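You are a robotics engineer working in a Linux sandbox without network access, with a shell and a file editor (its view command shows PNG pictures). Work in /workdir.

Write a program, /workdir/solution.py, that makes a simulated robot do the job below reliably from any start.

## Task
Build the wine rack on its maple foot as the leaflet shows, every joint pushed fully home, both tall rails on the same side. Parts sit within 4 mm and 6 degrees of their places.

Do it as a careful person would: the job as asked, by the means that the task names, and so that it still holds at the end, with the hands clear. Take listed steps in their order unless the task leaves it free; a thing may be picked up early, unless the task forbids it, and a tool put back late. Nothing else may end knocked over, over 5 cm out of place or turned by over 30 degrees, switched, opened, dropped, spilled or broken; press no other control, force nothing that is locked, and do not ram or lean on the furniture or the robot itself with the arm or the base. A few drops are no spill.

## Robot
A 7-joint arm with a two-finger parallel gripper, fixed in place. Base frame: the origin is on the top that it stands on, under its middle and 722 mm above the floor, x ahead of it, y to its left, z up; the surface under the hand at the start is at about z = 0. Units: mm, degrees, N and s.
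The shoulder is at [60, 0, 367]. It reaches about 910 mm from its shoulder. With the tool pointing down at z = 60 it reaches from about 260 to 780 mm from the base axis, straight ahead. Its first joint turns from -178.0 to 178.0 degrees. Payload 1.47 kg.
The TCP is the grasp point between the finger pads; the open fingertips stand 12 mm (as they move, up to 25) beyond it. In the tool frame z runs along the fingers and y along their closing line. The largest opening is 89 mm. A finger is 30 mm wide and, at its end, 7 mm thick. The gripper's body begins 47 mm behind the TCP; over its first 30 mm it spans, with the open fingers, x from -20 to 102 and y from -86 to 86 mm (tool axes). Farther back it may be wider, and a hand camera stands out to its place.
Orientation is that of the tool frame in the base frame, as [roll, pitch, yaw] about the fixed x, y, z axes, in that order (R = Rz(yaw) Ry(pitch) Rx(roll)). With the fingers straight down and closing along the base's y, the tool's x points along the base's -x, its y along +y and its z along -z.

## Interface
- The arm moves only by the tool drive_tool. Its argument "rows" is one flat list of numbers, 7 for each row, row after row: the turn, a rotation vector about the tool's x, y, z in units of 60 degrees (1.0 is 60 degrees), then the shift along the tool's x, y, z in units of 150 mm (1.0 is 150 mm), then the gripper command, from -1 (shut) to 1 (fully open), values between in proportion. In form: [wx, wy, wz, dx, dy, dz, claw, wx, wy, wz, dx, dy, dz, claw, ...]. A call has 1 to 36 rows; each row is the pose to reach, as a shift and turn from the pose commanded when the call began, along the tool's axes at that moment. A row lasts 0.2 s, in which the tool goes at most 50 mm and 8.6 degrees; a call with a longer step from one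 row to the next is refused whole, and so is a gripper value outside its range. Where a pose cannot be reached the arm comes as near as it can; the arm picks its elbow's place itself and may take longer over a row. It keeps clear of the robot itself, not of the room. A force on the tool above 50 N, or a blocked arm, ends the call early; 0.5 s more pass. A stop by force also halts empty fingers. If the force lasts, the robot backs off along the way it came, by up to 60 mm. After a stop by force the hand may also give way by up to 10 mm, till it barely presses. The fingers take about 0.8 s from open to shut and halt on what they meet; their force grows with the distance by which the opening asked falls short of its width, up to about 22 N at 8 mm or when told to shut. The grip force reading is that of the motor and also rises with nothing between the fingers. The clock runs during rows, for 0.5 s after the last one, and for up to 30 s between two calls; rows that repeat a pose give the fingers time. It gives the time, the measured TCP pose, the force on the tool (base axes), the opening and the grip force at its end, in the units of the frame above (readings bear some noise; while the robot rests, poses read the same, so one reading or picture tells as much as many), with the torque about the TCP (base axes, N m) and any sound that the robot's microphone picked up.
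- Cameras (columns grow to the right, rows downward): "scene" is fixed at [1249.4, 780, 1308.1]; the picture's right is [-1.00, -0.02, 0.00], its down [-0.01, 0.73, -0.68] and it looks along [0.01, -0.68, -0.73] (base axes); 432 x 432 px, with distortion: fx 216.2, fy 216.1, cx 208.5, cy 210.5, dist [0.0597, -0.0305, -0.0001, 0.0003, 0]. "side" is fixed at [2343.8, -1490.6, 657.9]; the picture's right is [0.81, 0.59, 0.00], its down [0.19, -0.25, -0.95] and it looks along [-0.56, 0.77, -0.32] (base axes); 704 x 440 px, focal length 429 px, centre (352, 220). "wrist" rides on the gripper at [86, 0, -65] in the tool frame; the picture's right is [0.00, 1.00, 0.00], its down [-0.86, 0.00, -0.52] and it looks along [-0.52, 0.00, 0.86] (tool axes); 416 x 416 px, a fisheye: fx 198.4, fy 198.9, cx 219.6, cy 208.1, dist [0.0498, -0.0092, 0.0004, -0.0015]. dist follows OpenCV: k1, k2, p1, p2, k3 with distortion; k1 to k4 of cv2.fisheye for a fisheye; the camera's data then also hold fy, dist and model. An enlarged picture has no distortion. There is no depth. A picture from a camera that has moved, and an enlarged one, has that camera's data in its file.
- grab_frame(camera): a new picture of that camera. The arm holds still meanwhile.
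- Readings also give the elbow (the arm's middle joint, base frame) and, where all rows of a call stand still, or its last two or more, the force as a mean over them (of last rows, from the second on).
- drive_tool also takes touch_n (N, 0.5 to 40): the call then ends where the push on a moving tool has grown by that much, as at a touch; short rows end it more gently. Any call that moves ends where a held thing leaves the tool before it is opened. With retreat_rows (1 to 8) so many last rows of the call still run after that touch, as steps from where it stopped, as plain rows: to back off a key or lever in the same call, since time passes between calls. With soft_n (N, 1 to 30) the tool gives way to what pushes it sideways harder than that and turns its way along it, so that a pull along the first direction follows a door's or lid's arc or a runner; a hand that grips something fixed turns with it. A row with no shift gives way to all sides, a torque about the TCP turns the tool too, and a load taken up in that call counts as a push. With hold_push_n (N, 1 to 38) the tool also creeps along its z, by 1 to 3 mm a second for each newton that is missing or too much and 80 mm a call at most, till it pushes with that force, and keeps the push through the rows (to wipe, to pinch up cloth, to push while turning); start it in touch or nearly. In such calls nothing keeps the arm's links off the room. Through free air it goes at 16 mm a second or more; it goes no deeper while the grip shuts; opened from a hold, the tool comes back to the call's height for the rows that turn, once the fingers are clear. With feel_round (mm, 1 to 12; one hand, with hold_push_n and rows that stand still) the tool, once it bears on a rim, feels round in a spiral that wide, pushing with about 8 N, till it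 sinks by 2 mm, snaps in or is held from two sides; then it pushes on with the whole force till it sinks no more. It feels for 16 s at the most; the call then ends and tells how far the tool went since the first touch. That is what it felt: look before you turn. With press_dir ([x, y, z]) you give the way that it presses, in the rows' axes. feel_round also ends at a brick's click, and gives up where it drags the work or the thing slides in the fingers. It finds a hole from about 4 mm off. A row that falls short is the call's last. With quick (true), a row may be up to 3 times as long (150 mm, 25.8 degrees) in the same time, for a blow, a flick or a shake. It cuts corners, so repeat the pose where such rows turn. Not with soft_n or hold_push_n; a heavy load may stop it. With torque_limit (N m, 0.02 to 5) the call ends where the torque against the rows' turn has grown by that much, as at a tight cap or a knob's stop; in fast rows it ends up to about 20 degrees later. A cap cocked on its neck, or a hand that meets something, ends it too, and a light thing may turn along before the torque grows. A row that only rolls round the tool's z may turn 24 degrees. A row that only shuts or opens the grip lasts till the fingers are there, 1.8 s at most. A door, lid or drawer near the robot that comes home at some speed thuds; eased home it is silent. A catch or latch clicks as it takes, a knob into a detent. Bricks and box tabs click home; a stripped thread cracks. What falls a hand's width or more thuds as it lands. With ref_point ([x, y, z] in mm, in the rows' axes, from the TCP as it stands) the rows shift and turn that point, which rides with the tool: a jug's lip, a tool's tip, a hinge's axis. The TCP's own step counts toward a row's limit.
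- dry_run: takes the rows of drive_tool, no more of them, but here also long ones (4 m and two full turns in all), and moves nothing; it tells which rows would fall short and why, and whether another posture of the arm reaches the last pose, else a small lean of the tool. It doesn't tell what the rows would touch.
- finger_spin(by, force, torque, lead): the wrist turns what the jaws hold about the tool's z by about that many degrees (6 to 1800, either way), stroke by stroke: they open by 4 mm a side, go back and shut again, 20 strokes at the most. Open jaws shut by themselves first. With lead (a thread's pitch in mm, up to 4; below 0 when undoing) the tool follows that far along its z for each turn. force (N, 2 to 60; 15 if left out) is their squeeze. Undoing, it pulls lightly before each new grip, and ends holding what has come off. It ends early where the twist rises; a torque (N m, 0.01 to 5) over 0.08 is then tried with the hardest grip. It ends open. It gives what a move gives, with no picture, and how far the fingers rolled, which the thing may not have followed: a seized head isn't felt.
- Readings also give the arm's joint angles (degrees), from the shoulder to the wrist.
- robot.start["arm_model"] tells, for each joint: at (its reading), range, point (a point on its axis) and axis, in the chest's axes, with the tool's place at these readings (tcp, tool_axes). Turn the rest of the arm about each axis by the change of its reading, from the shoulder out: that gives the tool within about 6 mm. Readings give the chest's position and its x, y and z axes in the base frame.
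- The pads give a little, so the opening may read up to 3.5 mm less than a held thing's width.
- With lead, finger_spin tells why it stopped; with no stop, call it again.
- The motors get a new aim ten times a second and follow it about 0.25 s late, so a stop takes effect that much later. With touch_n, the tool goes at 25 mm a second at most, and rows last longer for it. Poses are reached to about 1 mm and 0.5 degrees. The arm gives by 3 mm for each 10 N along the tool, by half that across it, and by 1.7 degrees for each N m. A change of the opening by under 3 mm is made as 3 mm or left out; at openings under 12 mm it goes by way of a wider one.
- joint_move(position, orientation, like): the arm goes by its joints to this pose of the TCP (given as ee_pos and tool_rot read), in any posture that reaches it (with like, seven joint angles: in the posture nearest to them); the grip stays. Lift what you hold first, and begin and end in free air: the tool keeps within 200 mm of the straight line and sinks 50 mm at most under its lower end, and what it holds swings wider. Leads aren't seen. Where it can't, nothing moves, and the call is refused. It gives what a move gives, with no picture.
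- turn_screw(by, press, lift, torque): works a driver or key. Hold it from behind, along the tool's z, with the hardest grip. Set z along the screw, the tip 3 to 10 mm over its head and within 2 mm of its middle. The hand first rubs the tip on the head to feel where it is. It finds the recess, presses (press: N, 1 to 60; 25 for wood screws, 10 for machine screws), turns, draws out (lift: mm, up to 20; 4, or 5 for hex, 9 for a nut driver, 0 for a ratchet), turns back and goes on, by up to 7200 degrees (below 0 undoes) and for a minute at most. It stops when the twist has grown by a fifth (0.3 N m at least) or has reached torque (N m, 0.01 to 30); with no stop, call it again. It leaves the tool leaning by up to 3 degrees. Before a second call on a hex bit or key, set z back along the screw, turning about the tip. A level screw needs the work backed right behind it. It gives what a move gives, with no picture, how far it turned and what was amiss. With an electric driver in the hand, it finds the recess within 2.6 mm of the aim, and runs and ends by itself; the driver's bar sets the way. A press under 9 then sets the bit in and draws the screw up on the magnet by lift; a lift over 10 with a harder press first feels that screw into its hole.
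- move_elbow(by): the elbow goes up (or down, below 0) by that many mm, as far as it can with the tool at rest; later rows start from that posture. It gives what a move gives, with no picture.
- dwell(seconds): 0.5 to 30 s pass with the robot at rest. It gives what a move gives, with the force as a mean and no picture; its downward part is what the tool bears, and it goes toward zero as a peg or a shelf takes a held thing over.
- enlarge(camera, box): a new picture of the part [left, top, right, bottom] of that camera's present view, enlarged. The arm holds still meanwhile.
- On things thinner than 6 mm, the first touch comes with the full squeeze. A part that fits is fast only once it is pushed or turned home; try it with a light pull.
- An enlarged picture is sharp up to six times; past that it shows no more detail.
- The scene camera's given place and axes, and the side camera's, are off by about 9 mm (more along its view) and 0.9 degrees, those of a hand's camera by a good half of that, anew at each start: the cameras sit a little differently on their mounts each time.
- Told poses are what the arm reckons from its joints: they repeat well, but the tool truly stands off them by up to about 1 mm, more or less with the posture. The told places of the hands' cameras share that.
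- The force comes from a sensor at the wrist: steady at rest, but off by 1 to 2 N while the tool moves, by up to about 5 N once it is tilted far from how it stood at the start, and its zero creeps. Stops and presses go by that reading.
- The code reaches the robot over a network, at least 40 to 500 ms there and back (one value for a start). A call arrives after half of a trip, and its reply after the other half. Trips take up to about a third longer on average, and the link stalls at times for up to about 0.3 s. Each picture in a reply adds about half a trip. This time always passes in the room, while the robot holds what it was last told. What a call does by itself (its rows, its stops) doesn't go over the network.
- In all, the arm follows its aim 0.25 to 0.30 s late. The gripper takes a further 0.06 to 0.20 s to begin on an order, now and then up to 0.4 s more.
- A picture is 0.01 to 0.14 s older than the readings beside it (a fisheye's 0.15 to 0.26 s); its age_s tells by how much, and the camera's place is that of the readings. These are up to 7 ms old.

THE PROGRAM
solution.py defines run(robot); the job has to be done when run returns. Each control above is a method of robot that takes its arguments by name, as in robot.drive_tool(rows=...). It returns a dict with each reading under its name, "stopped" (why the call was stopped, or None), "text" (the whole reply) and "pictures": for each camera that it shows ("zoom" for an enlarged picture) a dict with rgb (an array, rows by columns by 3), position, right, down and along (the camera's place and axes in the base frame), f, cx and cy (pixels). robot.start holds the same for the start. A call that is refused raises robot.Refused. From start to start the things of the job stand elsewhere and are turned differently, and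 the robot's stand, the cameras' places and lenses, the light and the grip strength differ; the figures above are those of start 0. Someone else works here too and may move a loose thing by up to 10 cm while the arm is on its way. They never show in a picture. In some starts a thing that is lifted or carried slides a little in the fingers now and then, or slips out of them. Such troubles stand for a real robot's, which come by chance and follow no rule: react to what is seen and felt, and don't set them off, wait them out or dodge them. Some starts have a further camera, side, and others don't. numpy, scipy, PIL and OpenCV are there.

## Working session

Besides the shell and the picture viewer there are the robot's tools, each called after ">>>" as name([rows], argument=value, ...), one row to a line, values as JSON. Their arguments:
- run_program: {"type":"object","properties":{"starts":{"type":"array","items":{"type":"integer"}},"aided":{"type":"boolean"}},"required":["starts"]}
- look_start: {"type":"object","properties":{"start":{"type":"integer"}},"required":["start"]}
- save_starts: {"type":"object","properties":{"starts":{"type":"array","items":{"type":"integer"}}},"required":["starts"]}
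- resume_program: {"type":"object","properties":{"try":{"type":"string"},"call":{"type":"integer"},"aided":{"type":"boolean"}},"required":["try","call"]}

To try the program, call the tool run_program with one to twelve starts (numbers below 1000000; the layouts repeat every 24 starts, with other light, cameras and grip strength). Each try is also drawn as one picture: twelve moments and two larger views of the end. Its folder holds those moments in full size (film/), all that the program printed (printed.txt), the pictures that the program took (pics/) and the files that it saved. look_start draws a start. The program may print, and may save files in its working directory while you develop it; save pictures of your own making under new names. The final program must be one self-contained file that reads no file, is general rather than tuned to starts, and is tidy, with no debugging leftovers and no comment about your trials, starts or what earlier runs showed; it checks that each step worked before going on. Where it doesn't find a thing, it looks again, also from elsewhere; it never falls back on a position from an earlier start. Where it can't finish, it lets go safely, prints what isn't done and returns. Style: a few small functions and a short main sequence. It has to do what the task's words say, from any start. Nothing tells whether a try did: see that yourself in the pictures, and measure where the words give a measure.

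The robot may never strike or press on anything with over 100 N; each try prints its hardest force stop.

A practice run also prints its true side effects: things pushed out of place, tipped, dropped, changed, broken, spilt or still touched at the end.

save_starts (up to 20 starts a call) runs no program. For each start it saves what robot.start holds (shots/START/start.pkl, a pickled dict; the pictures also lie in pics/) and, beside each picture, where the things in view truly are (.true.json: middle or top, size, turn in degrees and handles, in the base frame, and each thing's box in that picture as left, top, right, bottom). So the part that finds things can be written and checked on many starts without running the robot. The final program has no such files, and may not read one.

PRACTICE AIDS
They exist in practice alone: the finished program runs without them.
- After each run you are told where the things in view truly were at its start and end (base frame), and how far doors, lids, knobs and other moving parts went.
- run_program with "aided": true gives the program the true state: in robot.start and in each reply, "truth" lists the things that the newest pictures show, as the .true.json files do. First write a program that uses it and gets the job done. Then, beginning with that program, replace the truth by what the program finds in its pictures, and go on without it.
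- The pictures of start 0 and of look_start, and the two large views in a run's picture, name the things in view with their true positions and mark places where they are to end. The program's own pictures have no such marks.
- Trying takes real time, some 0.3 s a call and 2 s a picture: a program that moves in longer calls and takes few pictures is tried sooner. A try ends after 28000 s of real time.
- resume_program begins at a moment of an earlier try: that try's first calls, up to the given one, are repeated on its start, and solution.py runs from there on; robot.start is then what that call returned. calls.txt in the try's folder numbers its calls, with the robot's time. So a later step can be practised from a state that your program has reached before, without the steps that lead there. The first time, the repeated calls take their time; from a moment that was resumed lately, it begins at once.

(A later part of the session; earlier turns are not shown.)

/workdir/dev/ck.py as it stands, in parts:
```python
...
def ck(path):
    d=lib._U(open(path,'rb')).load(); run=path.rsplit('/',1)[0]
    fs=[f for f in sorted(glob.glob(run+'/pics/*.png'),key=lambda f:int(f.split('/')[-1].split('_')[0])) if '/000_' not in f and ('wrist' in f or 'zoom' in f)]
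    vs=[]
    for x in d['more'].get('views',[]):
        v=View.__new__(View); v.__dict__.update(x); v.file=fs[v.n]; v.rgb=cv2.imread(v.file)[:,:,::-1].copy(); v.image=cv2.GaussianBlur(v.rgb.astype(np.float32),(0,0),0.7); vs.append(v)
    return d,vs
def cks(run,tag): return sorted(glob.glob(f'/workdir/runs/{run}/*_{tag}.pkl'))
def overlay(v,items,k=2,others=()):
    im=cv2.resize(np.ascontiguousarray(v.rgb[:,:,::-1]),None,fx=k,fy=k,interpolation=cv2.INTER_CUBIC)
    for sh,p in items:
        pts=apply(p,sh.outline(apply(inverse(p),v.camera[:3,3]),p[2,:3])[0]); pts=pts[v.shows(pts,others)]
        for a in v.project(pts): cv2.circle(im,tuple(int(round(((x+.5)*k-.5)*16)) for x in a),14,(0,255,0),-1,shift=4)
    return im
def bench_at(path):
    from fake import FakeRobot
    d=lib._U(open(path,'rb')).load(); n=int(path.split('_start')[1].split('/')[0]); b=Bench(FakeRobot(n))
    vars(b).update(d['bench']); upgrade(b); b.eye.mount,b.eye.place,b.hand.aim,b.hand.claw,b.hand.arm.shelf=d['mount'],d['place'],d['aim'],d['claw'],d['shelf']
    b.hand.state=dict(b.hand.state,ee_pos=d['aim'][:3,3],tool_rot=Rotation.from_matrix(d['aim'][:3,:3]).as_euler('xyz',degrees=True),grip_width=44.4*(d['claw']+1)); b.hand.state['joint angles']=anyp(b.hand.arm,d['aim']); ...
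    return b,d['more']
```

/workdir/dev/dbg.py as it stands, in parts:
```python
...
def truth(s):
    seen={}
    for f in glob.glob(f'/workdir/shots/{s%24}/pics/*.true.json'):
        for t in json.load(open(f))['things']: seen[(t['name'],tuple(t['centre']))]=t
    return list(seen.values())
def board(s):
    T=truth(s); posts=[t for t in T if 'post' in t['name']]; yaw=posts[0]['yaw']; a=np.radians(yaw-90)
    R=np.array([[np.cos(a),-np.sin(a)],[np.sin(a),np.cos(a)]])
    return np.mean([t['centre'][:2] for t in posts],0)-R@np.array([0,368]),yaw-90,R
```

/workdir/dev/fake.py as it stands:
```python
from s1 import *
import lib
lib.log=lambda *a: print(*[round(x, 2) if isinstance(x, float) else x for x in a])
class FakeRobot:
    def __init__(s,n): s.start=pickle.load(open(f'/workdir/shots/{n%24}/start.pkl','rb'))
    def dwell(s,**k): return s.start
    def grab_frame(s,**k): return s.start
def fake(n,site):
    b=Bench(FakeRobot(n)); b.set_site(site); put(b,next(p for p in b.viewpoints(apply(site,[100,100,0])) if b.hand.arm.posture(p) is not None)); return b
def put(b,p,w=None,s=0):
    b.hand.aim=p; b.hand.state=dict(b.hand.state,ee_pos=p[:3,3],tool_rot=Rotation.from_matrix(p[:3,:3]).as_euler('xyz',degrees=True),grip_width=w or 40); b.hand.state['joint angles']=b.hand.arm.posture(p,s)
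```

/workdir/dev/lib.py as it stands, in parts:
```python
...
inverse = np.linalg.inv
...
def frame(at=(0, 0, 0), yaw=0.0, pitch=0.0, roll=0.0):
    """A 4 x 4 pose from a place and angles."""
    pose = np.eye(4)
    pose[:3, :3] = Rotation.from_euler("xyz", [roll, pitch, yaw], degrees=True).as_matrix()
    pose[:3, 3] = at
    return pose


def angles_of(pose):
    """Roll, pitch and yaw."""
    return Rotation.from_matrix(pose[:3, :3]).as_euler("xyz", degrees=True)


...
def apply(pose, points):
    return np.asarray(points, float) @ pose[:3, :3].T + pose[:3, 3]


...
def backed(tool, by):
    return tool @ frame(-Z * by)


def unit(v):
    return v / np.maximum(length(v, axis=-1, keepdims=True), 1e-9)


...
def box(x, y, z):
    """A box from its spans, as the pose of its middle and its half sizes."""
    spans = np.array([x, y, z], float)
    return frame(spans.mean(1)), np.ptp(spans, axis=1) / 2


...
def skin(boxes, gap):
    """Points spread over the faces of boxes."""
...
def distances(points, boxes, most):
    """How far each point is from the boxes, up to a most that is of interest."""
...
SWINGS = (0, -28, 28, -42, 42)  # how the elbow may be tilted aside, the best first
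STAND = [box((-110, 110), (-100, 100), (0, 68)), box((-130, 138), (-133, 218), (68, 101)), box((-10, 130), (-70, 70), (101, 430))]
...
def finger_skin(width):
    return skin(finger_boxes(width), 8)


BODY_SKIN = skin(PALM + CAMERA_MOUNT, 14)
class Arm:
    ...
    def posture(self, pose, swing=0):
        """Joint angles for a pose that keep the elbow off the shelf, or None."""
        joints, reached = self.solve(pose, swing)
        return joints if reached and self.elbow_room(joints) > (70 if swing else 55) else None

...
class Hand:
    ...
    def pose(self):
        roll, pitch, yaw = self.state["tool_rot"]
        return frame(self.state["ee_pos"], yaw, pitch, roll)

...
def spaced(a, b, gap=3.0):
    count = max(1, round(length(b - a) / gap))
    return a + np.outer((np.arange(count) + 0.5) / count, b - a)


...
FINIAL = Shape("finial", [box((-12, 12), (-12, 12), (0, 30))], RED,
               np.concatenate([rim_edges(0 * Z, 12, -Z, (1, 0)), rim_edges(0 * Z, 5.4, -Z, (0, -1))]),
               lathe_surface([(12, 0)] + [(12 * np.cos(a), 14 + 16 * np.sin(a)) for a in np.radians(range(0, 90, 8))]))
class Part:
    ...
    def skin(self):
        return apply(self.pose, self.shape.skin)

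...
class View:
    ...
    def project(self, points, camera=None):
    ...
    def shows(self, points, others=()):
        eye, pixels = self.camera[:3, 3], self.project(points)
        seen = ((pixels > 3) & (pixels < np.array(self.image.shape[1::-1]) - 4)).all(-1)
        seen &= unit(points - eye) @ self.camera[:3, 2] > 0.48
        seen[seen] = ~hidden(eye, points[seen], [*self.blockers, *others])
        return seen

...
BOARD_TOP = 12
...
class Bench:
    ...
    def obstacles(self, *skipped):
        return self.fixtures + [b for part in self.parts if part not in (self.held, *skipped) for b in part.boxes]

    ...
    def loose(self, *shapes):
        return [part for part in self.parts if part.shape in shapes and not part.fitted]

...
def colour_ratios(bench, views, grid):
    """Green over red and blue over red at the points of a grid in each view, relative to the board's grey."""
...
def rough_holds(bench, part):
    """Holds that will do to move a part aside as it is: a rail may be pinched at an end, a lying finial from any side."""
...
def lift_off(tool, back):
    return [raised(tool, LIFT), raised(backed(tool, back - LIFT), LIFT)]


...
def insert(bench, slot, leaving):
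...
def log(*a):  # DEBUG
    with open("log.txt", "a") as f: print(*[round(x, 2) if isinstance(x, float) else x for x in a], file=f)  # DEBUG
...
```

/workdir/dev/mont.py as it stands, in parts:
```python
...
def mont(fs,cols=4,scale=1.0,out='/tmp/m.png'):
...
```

View /workdir/runs/070_start2410/film.png

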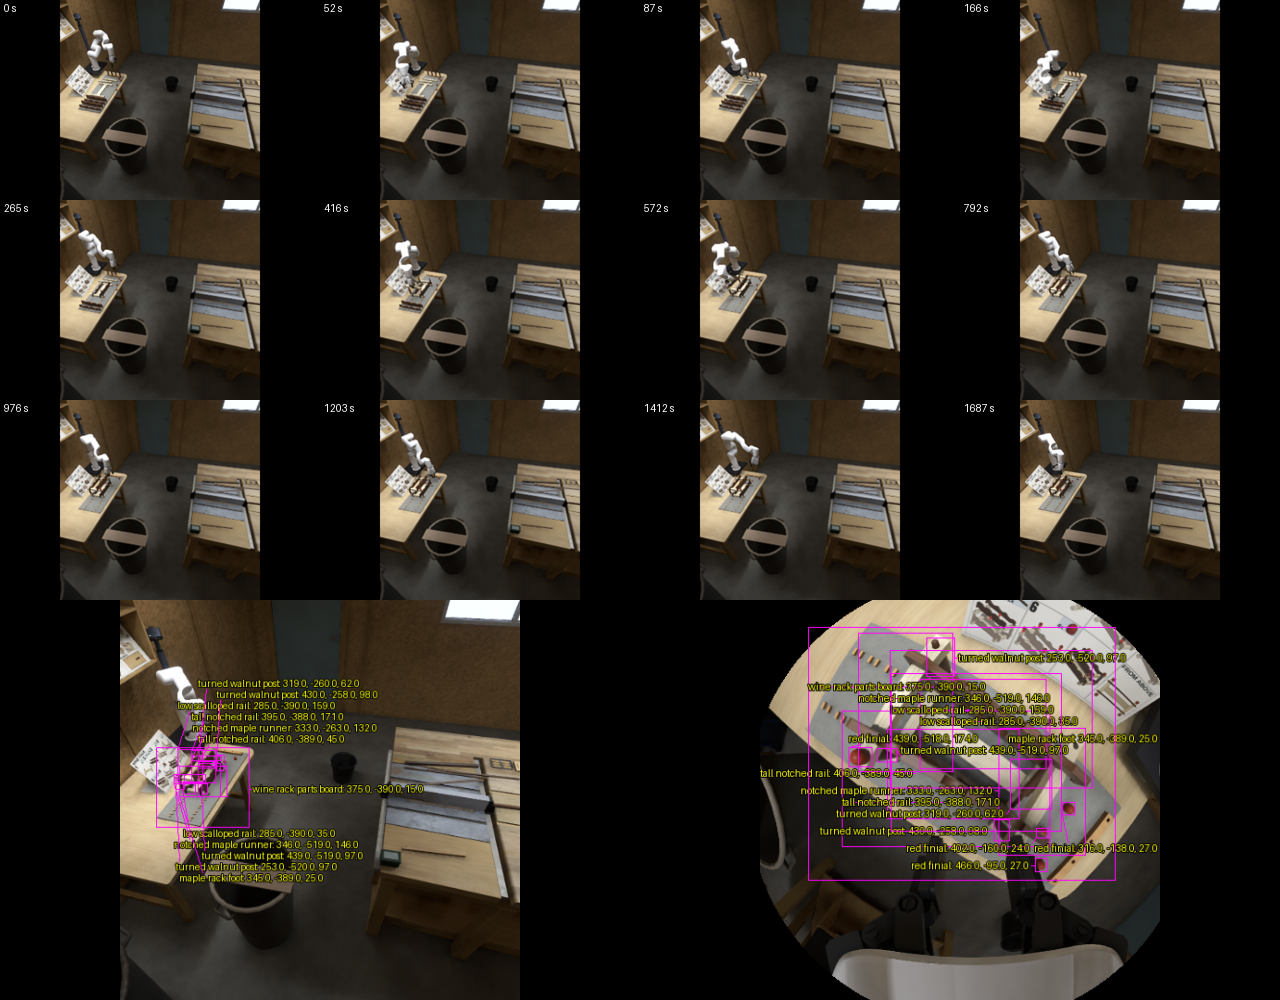

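```bash
cd /workdir/dev; export OMP_NUM_THREADS=1 OPENBLAS_NUM_THREADS=1; cat mont.py; cat > t38.py <<'EOF'
from ck import *
ims=[]
for p in cks('070_start2410','measure'):
    t=float(p.split('/')[-1].split('_')[0])
    if 525<t<590:
        d,vs=ck(p); print(p,len(vs)); part=d['more']['part']
        ims+=[cv2.resize(overlay(v,[(part.shape,part.pose)]+[(s.shape,s.pose) for s in d['more']['supports']]),(400,400)) for v in vs]
cv2.imwrite('/tmp/a.png',np.vstack([np.hstack(ims[i:i+4]) for i in range(0,len(ims),4)]))
EOF
python -W ignore t38.py; awk '$2>521 && $2<585' ../runs/070_start2410/calls.txt | cut -c1-150
```

```text
import cv2,glob,numpy as np,sys
def mont(fs,cols=4,scale=1.0,out='/tmp/m.png'):
    ims=[]
    for f in fs:
        im=cv2.imread(f) if isinstance(f,str) else f
        s=416*scale/max(im.shape[:2]); im=cv2.resize(im,None,fx=s,fy=s,interpolation=cv2.INTER_CUBIC)
        n=int(416*scale); c=np.zeros((n,n,3),np.uint8); c[:im.shape[0],:im.shape[1]]=im[:n,:n]
        if isinstance(f,str): cv2.putText(c,f.split('/')[-1][:-4],(3,14),0,0.5,(0,255,255),1)
        ims.append(c)
    while len(ims)%cols: ims.append(np.zeros_like(ims[0]))
    cv2.imwrite(out,np.vstack([np.hstack(ims[i:i+cols]) for i in range(0,len(ims),cols)]))
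if __name__=='__main__':
    fs=[f for f in sorted(glob.glob(sys.argv[1]+'/pics/*.png')) if '/000_' not in f]
    a,b=(int(sys.argv[2]),int(sys.argv[3])) if len(sys.argv)>3 else (0,99)
    print(len(fs)); mont(fs[a:b],int(sys.argv[4]) if len(sys.argv)>4 else 4,float(sys.argv[5]) if len(sys.argv)>5 else 1)
/workdir/runs/070_start2410/0561.2_measure.pkl 4
/workdir/runs/070_start2410/0575.3_measure.pkl 4
332 521.9 s dwell
333 522.2 s enlarge
334 522.6 s enlarge
335 528.5 s drive_tool
336 530.2 s joint_move
337 532.1 s joint_move
338 534.0 s joint_move
339 535.7 s joint_move
340 537.4 s joint_move
341 538.7 s dwell
342 539.0 s enlarge
343 539.4 s enlarge
344 540.5 s drive_tool
345 543.4 s drive_tool
346 545.6 s drive_tool
347 547.9 s drive_tool
348 548.9 s drive_tool
349 550.4 s drive_tool
350 553.2 s joint_move
351 554.6 s joint_move
352 556.0 s joint_move
353 557.4 s joint_move
354 558.7 s joint_move
355 560.0 s joint_move
356 561.2 s dwell
357 561.5 s enlarge
358 561.9 s enlarge
359 562.3 s enlarge
360 562.7 s enlarge
361 565.5 s drive_tool
362 569.4 s drive_tool
363 570.7 s drive_tool
364 572.3 s drive_tool
365 574.0 s drive_tool
366 575.3 s dwell
367 575.5 s enlarge
368 576.0 s enlarge
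369 576.4 s enlarge
370 576.8 s enlarge
371 579.7 s drive_tool
372 583.6 s drive_tool
373 584.9 s drive_tool
```

View /tmp/a.png

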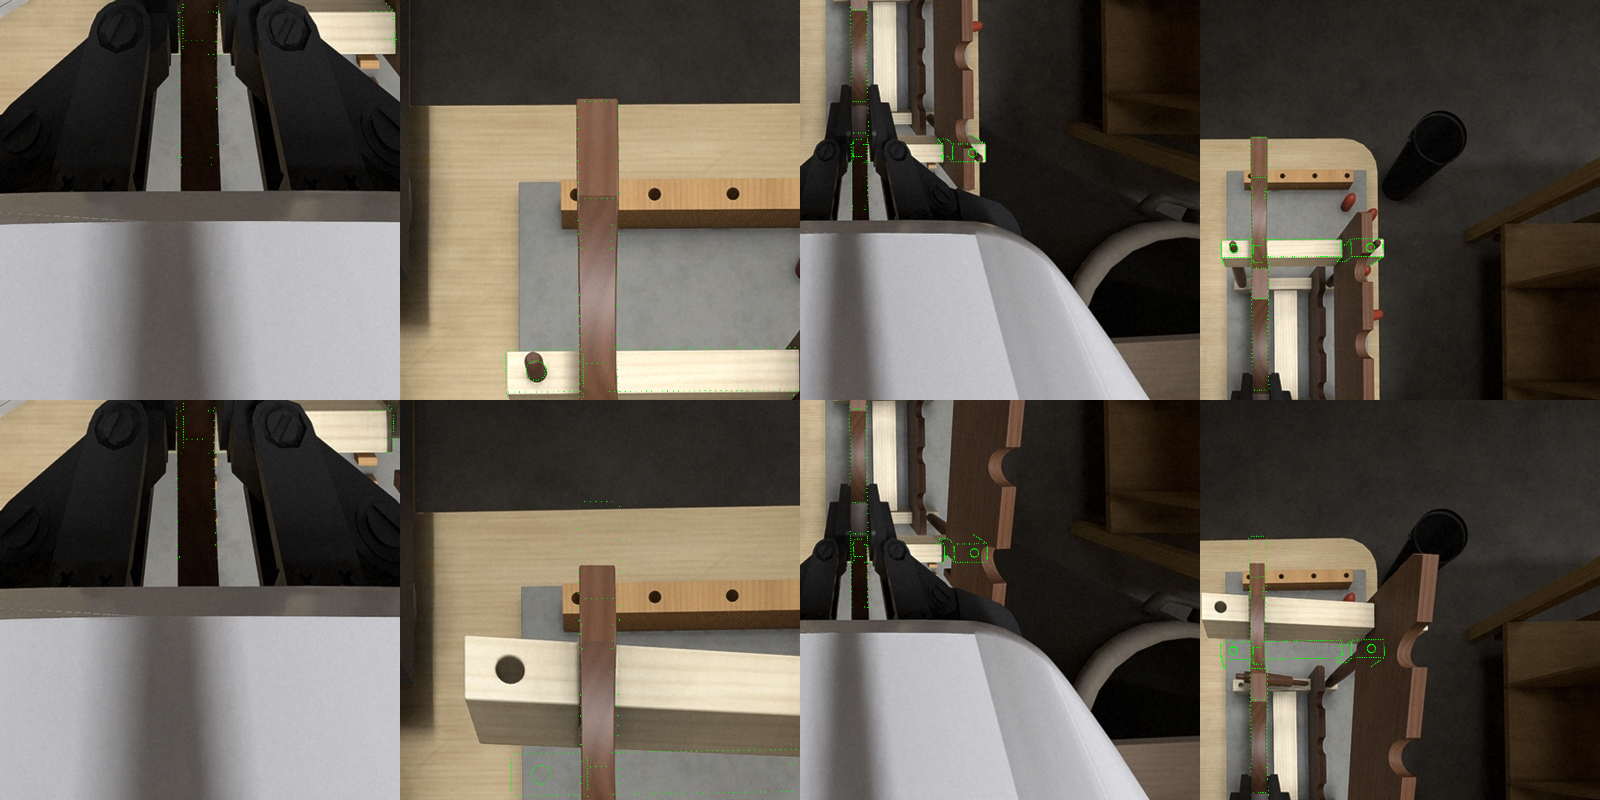

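```bash
cd /workdir/runs; cat > ../dev/t39.py <<'EOF'
import glob,re,sys,numpy as np,collections
G=collections.defaultdict(list)
for f in sorted(glob.glob('/workdir/runs/0[6-9]*/log.txt'))+sorted(glob.glob('/workdir/runs/[1-9]*/log.txt')):
    if int(f.split('/')[3][:3])<int(sys.argv[1]): continue
    name=None; hand=''
    for l in open(f):
        if l.startswith('====='): name=' '.join(l.split('[')[0].split()[1:]); head=re.sub(r'\s+',' ',l).replace('[ ','[')
        if l.startswith('in hand'): hand=re.sub(r'\s+',' ',l).replace('[ ','[')
        if l.startswith('down'):
            g=float(l.split()[1]); G[name].append(g)
            if g>2 or g<-3: print(f.split('/')[3],name,g,head.split(']')[1][-50:],hand[8:100])
for k,v in G.items(): v=np.array(v); print(k,len(v),np.percentile(v,[0,5,50,95,100]).round(1))
EOF
python ../dev/t39.py 60
```

```text
060_start11 tall rail 6.54  True [0.56 0. -58.15 0. 15. 0.  [0.13 0.35 -0.75 -0.03 -0.01 -0.13] 0.83 [1.13 0.29 -3.72 -0.02 -1.34 -0.1 ] 0.93 12.0 
060_start11 tall rail 5.9  True [0.56 0. -58.15 0. 15. 0.  [-0.2 -0.15 -0.72 -0. 0.01 0.03] 0.9 [-1.3 -0.14 -0.04 -0.01 1.91 0.01] 0.93 12.0 
060_start11 finial 12.71  True [-0.54 0.31 -31.15 -5.24 -19.54 -29.69 [0.01 0.18 -0.3 0.01 0. 0. ] 0.93 [-2.17 0.17 0.08 0. 9.97 -0. ] 0.97 23.1 
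060_start14 low rail 3.63  True [-44.81 -5.03 -54.54 -16.07 31.78 -4.61 [0.22 -1.15 -1.51 -0.03 0.06 -0.09] 0.8 [-2.04 -1.12 -2.32 0. 4.17 -0.07] 0.93 12.1 
060_start3 low rail 2.74  True [-45.73 -1.83 -39.52 -5.81 34.97 -1.83 [1. -0.33 -0.03 0.05 -0.01 -0.09] 0.96 [1.06 -0.32 -0.18 0.05 -0.09 -0.1 ] 0.96 12.0 
060_start9 finial 3.41  True [-0.54 -0.31 -31.15 5.24 -19.54 29.69 [0.04 0.75 0.48 -0. -0. 0. ] 0.91 [0.67 0.75 0.77 -0. -0.43 0. ] 0.9 23.6 
060_start9 finial 2.07  True [-0.54 -0.31 -31.15 5.24 -19.54 29.69 [-0.3 0.23 -0.5 0. 0. -0. ] 0.83 [-4.46 0.3 1.36 -0.01 21.25 0. ] 0.93 23.2 
060_start9 finial 11.24  True [-0.6 -0.16 -31.15 2.62 -19.89 14.85 [-0.13 0.76 0.98 0.01 -0. -0. ] 0.95 [0.43 0.75 1.28 0.01 0.04 -0. ] 0.95 23.6 
061_start1 tall rail 18.25  True [-0. 0. -55.1 0. -0. -0.  [-0.27 0.14 -1.06 -0.01 0.02 -0.07] 0.8 [-0.11 0.1 -3.41 0.01 0.51 -0.11] 0.86 12.0 
061_start12 finial 13.55  True [-0.62 0. -31.15 0. -20. -0.  [-0.43 0.31 1.66 -0.01 -0. -0. ] 0.98 [0.35 0.3 2.03 -0. -0.38 0. ] 0.98 23.2 
061_start19 low rail 22.87  True [-3.73 -1.83 -39.52 -5.81 34.97 -1.83 [-0.14 -0.17 0.51 -0.04 -0.03 -0.02] 0.82 [-1.79 -0.19 1.92 -0.04 -0.16 -0.03] 0.91 12.1 
065_start13 low rail 15.17  True [44.81 5.03 -54.54 -47.9 -24.22 167.05 [0.2 -0.33 -0.31 0.03 -0. -0.21] 0.83 [1.33 -0.33 -3.72 0.04 0.45 -0.2 ] 0.91 11.9 
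065_start17 low rail 7.6  True [-44.81 -5.03 -54.54 -16.07 31.78 -4.61 [0.39 0.15 0.6 0.02 -0.02 0.11] 0.88 [-0.28 0.1 1.83 0.02 0.32 0.13] 0.91 12.0 
065_start17 low rail 6.82  True [-44.81 -5.03 -54.54 -16.07 31.78 -4.61 [-0.68 -0.13 -0.52 -0.02 0.01 -0.07] 0.84 [-2.39 0.01 0.14 -0.02 2.62 -0.13] 0.91 12.0 
065_start18 post 2.44  True [0. 0. -139.5 -0. 0. -0.  [1.92 0.06 -0.89 -0.02 -0.05 -0. ] 0.84 [1.93 0.12 -2.38 -0.04 -0.9 0. ] 0.91 9.5 
065_start18 post 17.86  True [0. 0. -139.5 -0. 0. -0.  [-0.38 0.12 -0.57 0.01 -0. -0. ] 0.89 [0.11 0.04 -1.66 -0.03 -0.78 -0. ] 0.91 9.5 
065_start18 post 16.96  True [0. 0. -139.5 -0. 0. -0.  [-1.23 -0.1 -1.25 -0.13 0.04 -0. ] 0.83 [-4.27 -0. -0.83 -0.09 1.61 0. ] 0.94 9.5 
065_start18 low rail 7.34  True [-44.81 -5.03 -54.54 -16.07 31.78 -4.61 [0.13 0.32 1.23 0.05 -0.02 0.07] 0.92 [-0.05 0.36 2.14 0.05 0.41 0.05] 0.93 12.1 
065_start20 low rail 5.82  True [-44.81 -5.03 -54.54 -16.07 31.78 -4.61 [-0.08 -1.21 0.11 0.02 -0.01 0.06] 0.87 [-0.2 -1.23 1.91 0.03 0.73 0.06] 0.94 12.0 
065_start20 low rail -3.38  True [-44.81 -5.03 -54.54 -16.07 31.78 -4.61 [0.06 -0.09 -0.46 -0.01 0.02 0.08] 0.85 [-1.49 -0.08 0.71 0.01 2.57 0.1 ] 0.93 12.0 
070_start2402 low rail 7.21  True [-44.81 -5.03 -54.54 -16.07 31.78 -4.61 [0.69 0.15 0.94 0.01 -0.02 0.13] 0.96 [0.58 0.11 2.08 0.01 0.43 0.15] 0.96 12.0 
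070_start2402 low rail 6.37  True [-44.81 -5.03 -54.54 -16.07 31.78 -4.61 [-0.12 0.25 -0.51 -0.02 0.01 -0. ] 0.85 [-1.84 0.18 -0.14 0.01 2.57 0.11] 0.94 12.0 
070_start2402 finial 10.52  True [-0. 0. -27.5 0. -0. -0.  [-0.21 0.18 -0.02 -0. 0. -0. ] 0.94 [-0.45 0.16 0. -0. 1.11 -0. ] 0.95 23.9 
070_start2407 low rail 3.66  True [-45.73 -1.83 -39.52 -5.81 34.97 -1.83 [0.67 -0.03 0.78 0.04 -0.03 -0. ] 0.88 [1.41 -0.01 2.54 0.04 -0.04 -0.01] 0.97 11.9 
070_start2410 post 16.48  True [0. 0. -139.5 -0. 0. -0.  [0.25 0.2 0.3 -0.02 -0.02 0. ] 0.91 [0.31 0.21 0.27 -0.01 -0.07 0. ] 0.9 10.0 
070_start2410 low rail 6.68  True [-44.81 -5.03 -54.54 -16.07 31.78 -4.61 [-0.81 -0.08 1.26 0.04 -0.06 0.19] 0.89 [2.39 -0.25 -5.66 0.04 -2.32 0.25] 0.9 12.0 
070_start2417 finial 11.74  True [0. 0. -27.5 0. -0. 30.  [-1.04 0.39 0.43 -0. 0. 0. ] 0.95 [-1.63 0.5 0.4 0. 2.33 0. ] 0.94 23.8 
070_start2422 low rail 3.6  True [-44.81 -5.03 -54.54 -16.07 31.78 -4.61 [-0.97 0.43 0.42 0.02 -0.03 0.14] 0.86 [-1.91 0.4 2.03 0.02 0.41 0.15] 0.91 12.0 
tall rail 63 [-0.6 -0.4  0.   1.6 18.2]
low rail 74 [-3.4 -1.3 -0.1  7.3 22.9]
post 129 [-0.2  0.1  0.8  1.4 17.9]
runner 56 [-0.8 -0.6  0.1  0.8  1.1]
finial 114 [-2.4 -1.5 -0.2  2.5 13.6]
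```

```bash
cd /workdir/dev; export OMP_NUM_THREADS=1 OPENBLAS_NUM_THREADS=1; grep "^seen finial\|^swarm fin\|^  fit\|TROUBLE" ../runs/070_start2422/log.txt | sed 's/  */ /g; s/\[ /[/g' | cut -c1-150 | head -24; cat t31.py; python -W ignore t31.py 070_start2422 0
```

```text
swarm finial [367.51 797.15 25.44 0. -0.26 107.93] 0.32
 fit 0.97 [76.39 308.64 0.81 0.09 0.2 -0.05]
swarm finial [450.38 635.05 25.78 0. 2.07 134.39] 0.31
 fit 0.99 [161.25 145.48 0.18 0.02 -0.15 -0.05]
swarm finial [160.98 778.43 25.09 0. 7. 10.69] 0.29
 fit 0.99 [-129.35 288.81 -0.21 0.1 0.21 -0.05]
swarm finial [74.84 684.61 20.83 0. -4.66 47.46] 0.15
 fit 0.93 [-234.1 189.23 -1.19 -11.12 89.29 11.13]
seen finial [-129.35 288.81 -0.21 0.1 0.21 -0.05] [215.62 -101.69 11.79] 0.99
seen finial [161.25 145.48 0.18 0.02 -0.15 -0.05] [506.36 -244.75 12.18] 0.99
seen finial [76.39 308.64 0.81 0.09 0.2 -0.05] [421.35 -81.67 12.81] 0.97
seen finial [-234.1 189.23 -1.19 -11.12 89.29 11.13] [110.97 -201.37 10.81] 0.93
TROUBLE 832.7 [-76. -136. 229.] no finial is to be had
seen finial [-233.45 188.83 -1.3 -13.13 89.07 13.15] [111.61 -201.77 10.7 ] 0.92
TROUBLE 882.9 [16. 280. 221.] no finial is to be had
seen finial [-233.29 188.1 -1.24 -17.01 88.57 17.02] [111.78 -202.5 10.76] 0.92
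TROUBLE 940.6 [12. 390. 220.] no finial is to be had
seen finial [-232.96 188.16 -1.33 -14.32 88.9 14.34] [112.11 -202.44 10.67] 0.98
TROUBLE 996.8 [12. 390. 220.] no finial is to be had
seen finial [-233.32 188.72 -1.1 -12.52 89.09 12.55] [111.75 -201.88 10.9 ] 0.94
TROUBLE 1060.8 [15. 279. 220.] no finial is to be had
seen finial [-233.84 188.91 -1.44 -11.92 89.15 11.95] [111.23 -201.69 10.56] 0.93
TROUBLE 1124.6 [15. 279. 220.] no finial is to be had
seen finial [-233.89 188.55 -1.88 -14.46 88.85 14.49] [111.18 -202.05 10.12] 0.92
from ck import *
f=cks(sys.argv[1],'survey')[int(sys.argv[2])]
b,_=bench_at(f); d,vs=ck(f); b.parts=b.rack; t=time.time(); identify(b,vs); print(time.time()-t)
mont([overlay(v,[(p.shape,p.pose) for p in b.loose(*KIT)],k=1.5) for v in vs[:6]],3,1.2,'/tmp/a.png')
seen runner [ 30.16 247.59  -0.94   0.06   0.04  -0.05] [ 375.17 -142.77   11.06] 0.96
seen runner [ 30.1  190.53  -0.64   0.07   0.04  -0.01] [ 375.16 -199.82   11.36] 0.95
seen tall rail [  29.88 -195.01   -0.44   -0.02    0.06   -0.01] [ 375.31 -585.37   11.56] 0.91
seen post [135.31 368.73   2.44   0.09   0.09   0.  ] [480.21 -21.53  14.44] 0.9
seen post [ 65.29 368.9    2.22   0.12   0.08  -0.  ] [410.19 -21.42  14.22] 0.9
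seen tall rail [  29.76 -307.14   -0.09   -0.12    0.05    0.03] [ 375.29 -697.5    11.91] 0.88
seen low rail [  29.91 -250.76   -1.23   -0.02    0.01   -0.01] [ 375.38 -641.12   10.77] 0.84
seen post [-75.08 368.93   2.63   0.22   0.04   0.  ] [269.82 -21.52  14.63] 0.84
seen post [ -5.05 368.93   2.06   0.18   0.03   0.  ] [339.84 -21.46  14.06] 0.84
seen low rail [  29.9  -362.76   -1.22   -0.     -0.02    0.03] [ 375.48 -753.11   10.78] 0.82
swarm finial [367.51 797.15  25.44   0.    -0.26 107.93] 0.32
  fit 0.97 [ 76.39 308.64   0.81   0.09   0.2   -0.05]
swarm finial [450.38 635.05  25.78   0.     2.07 134.39] 0.31
  fit 0.99 [161.25 145.48   0.18   0.02  -0.15  -0.05]
swarm finial [160.98 778.43  25.09   0.     7.    10.69] 0.29
  fit 0.99 [-129.35  288.81   -0.21    0.1     0.21   -0.05]
swarm finial [ 74.84 684.61  20.83   0.    -4.66  47.46] 0.15
  fit 0.93 [-234.1   189.23   -1.19  -11.12   89.29   11.13]
seen finial [-129.35  288.81   -0.21    0.1     0.21   -0.05] [ 215.62 -101.69   11.79] 0.99
seen finial [161.25 145.48   0.18   0.02  -0.15  -0.05] [ 506.36 -244.75   12.18] 0.99
seen finial [ 76.39 308.64   0.81   0.09   0.2   -0.05] [421.35 -81.67  12.81] 0.97
seen finial [-234.1   189.23   -1.19  -11.12   89.29   11.13] [ 110.97 -201.37   10.81] 0.93
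17.44058609008789
```

View /tmp/a.png

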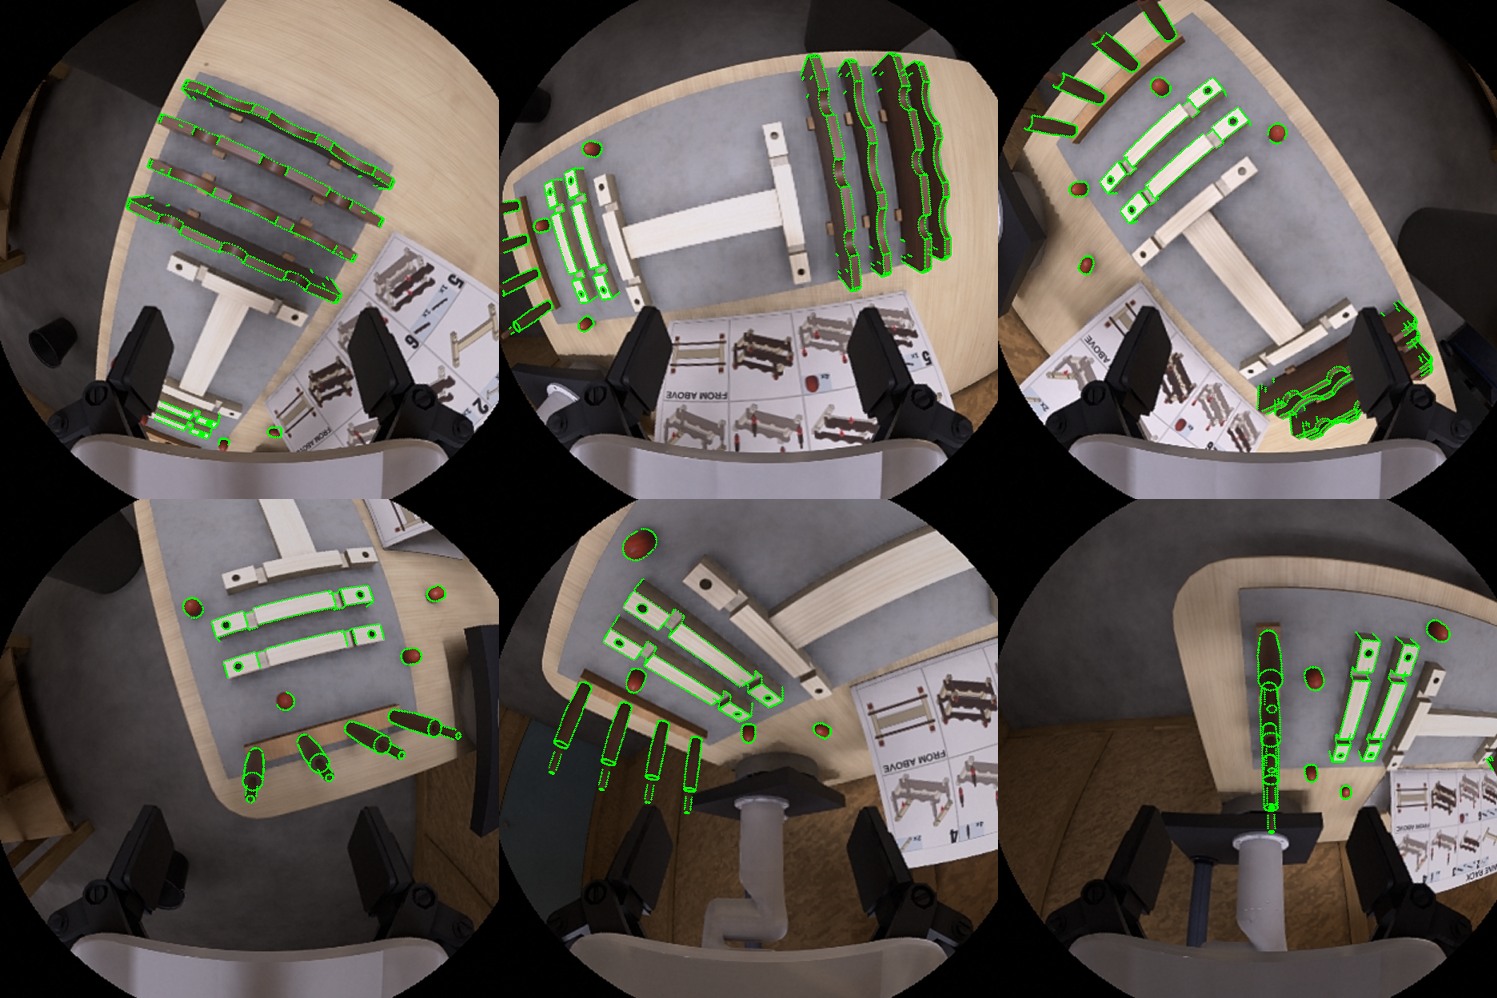

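```bash
cd /workdir/dev; export OMP_NUM_THREADS=1 OPENBLAS_NUM_THREADS=1; python -W ignore s4.py 22 | grep finial | cut -c1-200; cat > t40.py <<'EOF'
from ck import *
import collections
for t in (190,830):
    p=[f for f in cks('070_start2422','fit') if float(f.split('/')[-1].split('_')[0])>=t][0]
    b,_=bench_at(p); part=[q for q in b.loose(FINIAL) if not q.upright][0]; arm=b.hand.arm
    print(p,part.middle, part.pose[:3,2])
    names=['stand0','stand1','stand2','table','board']+['holder']*9+['leaf0','leaf1']
    C=collections.Counter()
    for hold in rough_holds(b,part):
        tool=hold.tools[0]; poses=[backed(tool,35),tool,*lift_off(tool,35)]
        sw=[s for s in SWINGS if all(arm.posture(q,s) is not None for q in poses)]
        if not sw: C['reach']+=1; continue
        bl=[]
        for i,o in enumerate(b.obstacles(part)):
            d=min(distances(apply(q,BODY_SKIN),[o],20).min() for q in poses); e=min(distances(apply(q,finger_skin(39)),[o],20).min() for q in poses)
            if d<7 or e<2: bl.append((names[i] if i<len(names) else i,round(d),round(e)))
        C[str([x[0] for x in bl])]+=1
        if len(bl)<2 and t==190: print(angles_of(tool).round(),sw,bl, arm.posture(tool,sw[0]).round())
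    print(C)
EOF
python -W ignore t40.py; python - <<'EOF'
import sys; sys.path.insert(0,'/workdir/dev')
import dbg,numpy as np
for s in list(range(0,87)):
    try: T=dbg.truth(s)
    except Exception: continue
    for t in T:
        if 'leaflet' in t['name']:
            c,yaw,R=dbg.board(s); o=c+R@[-30,0]; print(s,(R.T@(np.array(t['centre'][:2])-o)).round(),t['centre'][2],round(t['yaw']-yaw),t['size'],end=' | ')
    if s==23: break
EOF
```

```text
   PARK finial[ 445. -140.] p0 r0 x0 z28 o40/40 b55/55 sw 0/0 legs4 from [100. 250.  54.] 75,249,69 50,250,83 59,212,134 45,178,212 90,-6,215 47,-206,235 45,-233,155 30,-237,68 -> [  30. -237.   15.] 
   finial[ 506. -245.] p-10 r0 x-0 z30 o40/28 b55/55 sw 0/0 noinland legs4 from [161. 145.  56.] 127,207,157 73,271,225 88,211,229 93,146,237 99,78,239 93,8,237 101,-64,231 93,-130,217 0.8s
   finial[ 375. -627.] p0 r0 x0 z28 o40/40 b55/55 sw 0/0 legs4 from [  30. -237.   54.] 30,-237,68 30,-237,83 65,-218,159 93,-190,234 106,-118,240 93,-30,235 102,51,227 93,130,214 0.8s
   finial[421. -82.] p0 r0 x0 z28 o40/40 b55/55 sw 0/0 legs5 from [ 76. 308.  54.] 64,288,68 50,270,83 35,256,124 7,245,188 3,142,213 -41,36,240 -67,32,227 -93,30,215 -88,-50,212 -93,-130,215 1.1s
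   finial[ 216. -102.] p15 r0 x1 z31 o40/28 b55/55 sw -42/-42 legs5 from [-130.  288.   57.] -39,320,73 12,292,133 -118,281,77 -122,270,85 -22,235,186 44,258,328 -42,198,234 -74,112,311 -71,120,260 -9
/workdir/runs/070_start2422/0223.9_fit.pkl [ 125.51 -197.68   10.86] [0.97 0.25 0.  ]
Counter({'reach': 235, "['leaf0', 'leaf1']": 72, "['stand1', 'leaf0', 'leaf1']": 20, "['leaf0', 'leaf1', 17]": 8, "['stand1', 'leaf1', 33]": 1})
/workdir/runs/070_start2422/0832.7_fit.pkl [ 125.51 -197.68   10.86] [0.97 0.25 0.  ]
Counter({'reach': 235, "['leaf0', 'leaf1']": 60, "['stand1', 'leaf0', 'leaf1']": 10, "['leaf0', 'leaf1', 19, 28, 29]": 8, "['stand1', 'leaf0', 'leaf1', 19, 28, 29]": 6, "['leaf0', 'leaf1', 17, 19, 28, 29, 32]": 6, "['leaf0', 'leaf1', 19]": 2, "['leaf0', 'leaf1', 17, 19, 28, 29]": 2, "['stand1', 'leaf0', 'leaf1', 19]": 2, "['leaf0', 'leaf1', 19, 29]": 2, "['stand1', 'leaf0', 'leaf1', 19, 29]": 2, "['stand1', 'leaf1']": 1})
0 [-307.  -25.] 133.0 107 [420.0, 193.0, 265.0] | 8 [-328.  -85.] 133.0 90 [420.0, 193.0, 265.0] | 9 [-255.  -63.] 133.0 91 [420.0, 193.0, 265.0] | 16 [-331.   12.] 133.0 77 [420.0, 193.0, 265.0] | 17 [-329.  -15.] 133.0 79 [420.0, 193.0, 265.0] | 22 [-263.  -98.] 133.0 86 [420.0, 193.0, 265.0] | 
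```

```bash
cd /workdir/dev; export OMP_NUM_THREADS=1 OPENBLAS_NUM_THREADS=1; cat > t41.py <<'EOF'
from ck import *
import json
def score_leaflet(bench,views):
    def rim(out): return skin([box((0,0),(-210-out,210+out),(-out,297+out))],22)
    def ring(out):
        c=np.array([[0,-210-out,-out],[0,210+out,-out],[0,210+out,297+out],[0,-210-out,297+out]],float)
        return np.concatenate([spaced(a,b,25) for a,b in zip(c,np.roll(c,1,0))])
    rings=[ring(o) for o in (-20,-6,6,20)]
    P=np.concatenate(rings); W=np.concatenate([np.full(len(r),w) for r,w in zip(rings,(1,1,-1,-1))])
    H=list(product(range(-270,-139,10),range(-160,81,10),range(-24,25,4)))
    poses=[bench.site@frame([x,y,-BOARD_TOP],yaw,-27) for x,y,yaw in H]
    grid=np.array([apply(p,P) for p in poses]); grid[...,2]=np.maximum(grid[...,2],1)
    sc=0
    for v,r in zip(views,colour_ratios(bench,views,grid[:,None])):
        sc=sc+((r[:,0,:,1]>0.9)-0.5)*v.shows(grid.reshape(-1,3),STAND).reshape(grid.shape[:2])@W
    k=sc.argmax(); far=np.array([abs(h[1]-H[k][1])>25 for h in H])
    return H[k],poses[k],sc[k],sc[far].max(),ring(0)
if __name__=='__main__':
    ims=[]
    for run in sys.argv[1:]:
        f=cks(run,'survey')[0]; b,_=bench_at(f); d,vs=ck(f); b.parts=b.rack; t=time.time()
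        h,p,s,s2,R=score_leaflet(b,vs); print(run,h,apply(inverse(b.site),apply(p,[0,0,0])-96*unit(p[:3,0]*[1,1,0])).round(),s,s2,round(time.time()-t,1))
        for v in (vs[1],vs[4]):
            im=np.ascontiguousarray(v.rgb[:,:,::-1]); Q=apply(p,R)
            for a in v.project(Q[v.shows(Q)]): cv2.circle(im,tuple(int(x) for x in a),2,(0,255,0),-1)
            ims.append(im)
    mont(ims,6,0.62,'/tmp/a.png')
EOF
python -W ignore t41.py 070_start2422 070_start2423 070_start2400 070_start2402 070_start2405 070_start2407 070_start2408 070_start2417 070_start2421
```

```text
070_start2422 (-170, -100, -4) [-266.  -93.  -12.] 281.5 189.5 6.5
070_start2423 (-190, -50, -4) [-286.  -43.  -12.] 299.5 205.5 6.4
070_start2400 (-220, 0, 16) [-312.  -26.  -12.] 292.5 189.5 5.7
070_start2402 (-250, -10, 12) [-344.  -30.  -12.] 269.5 177.5 5.8
070_start2405 (-210, -140, -16) [-302. -114.  -12.] 250.0 185.5 7.3
070_start2407 (-220, 30, 0) [-316.   30.  -12.] 314.5 234.5 6.9
070_start2408 (-240, -80, 0) [-336.  -80.  -12.] 233.0 174.0 5.7
070_start2417 (-240, -30, -12) [-334.  -10.  -12.] 226.5 180.5 5.8
070_start2421 (-200, -10, 4) [-296.  -17.  -12.] 301.5 201.0 5.9
```

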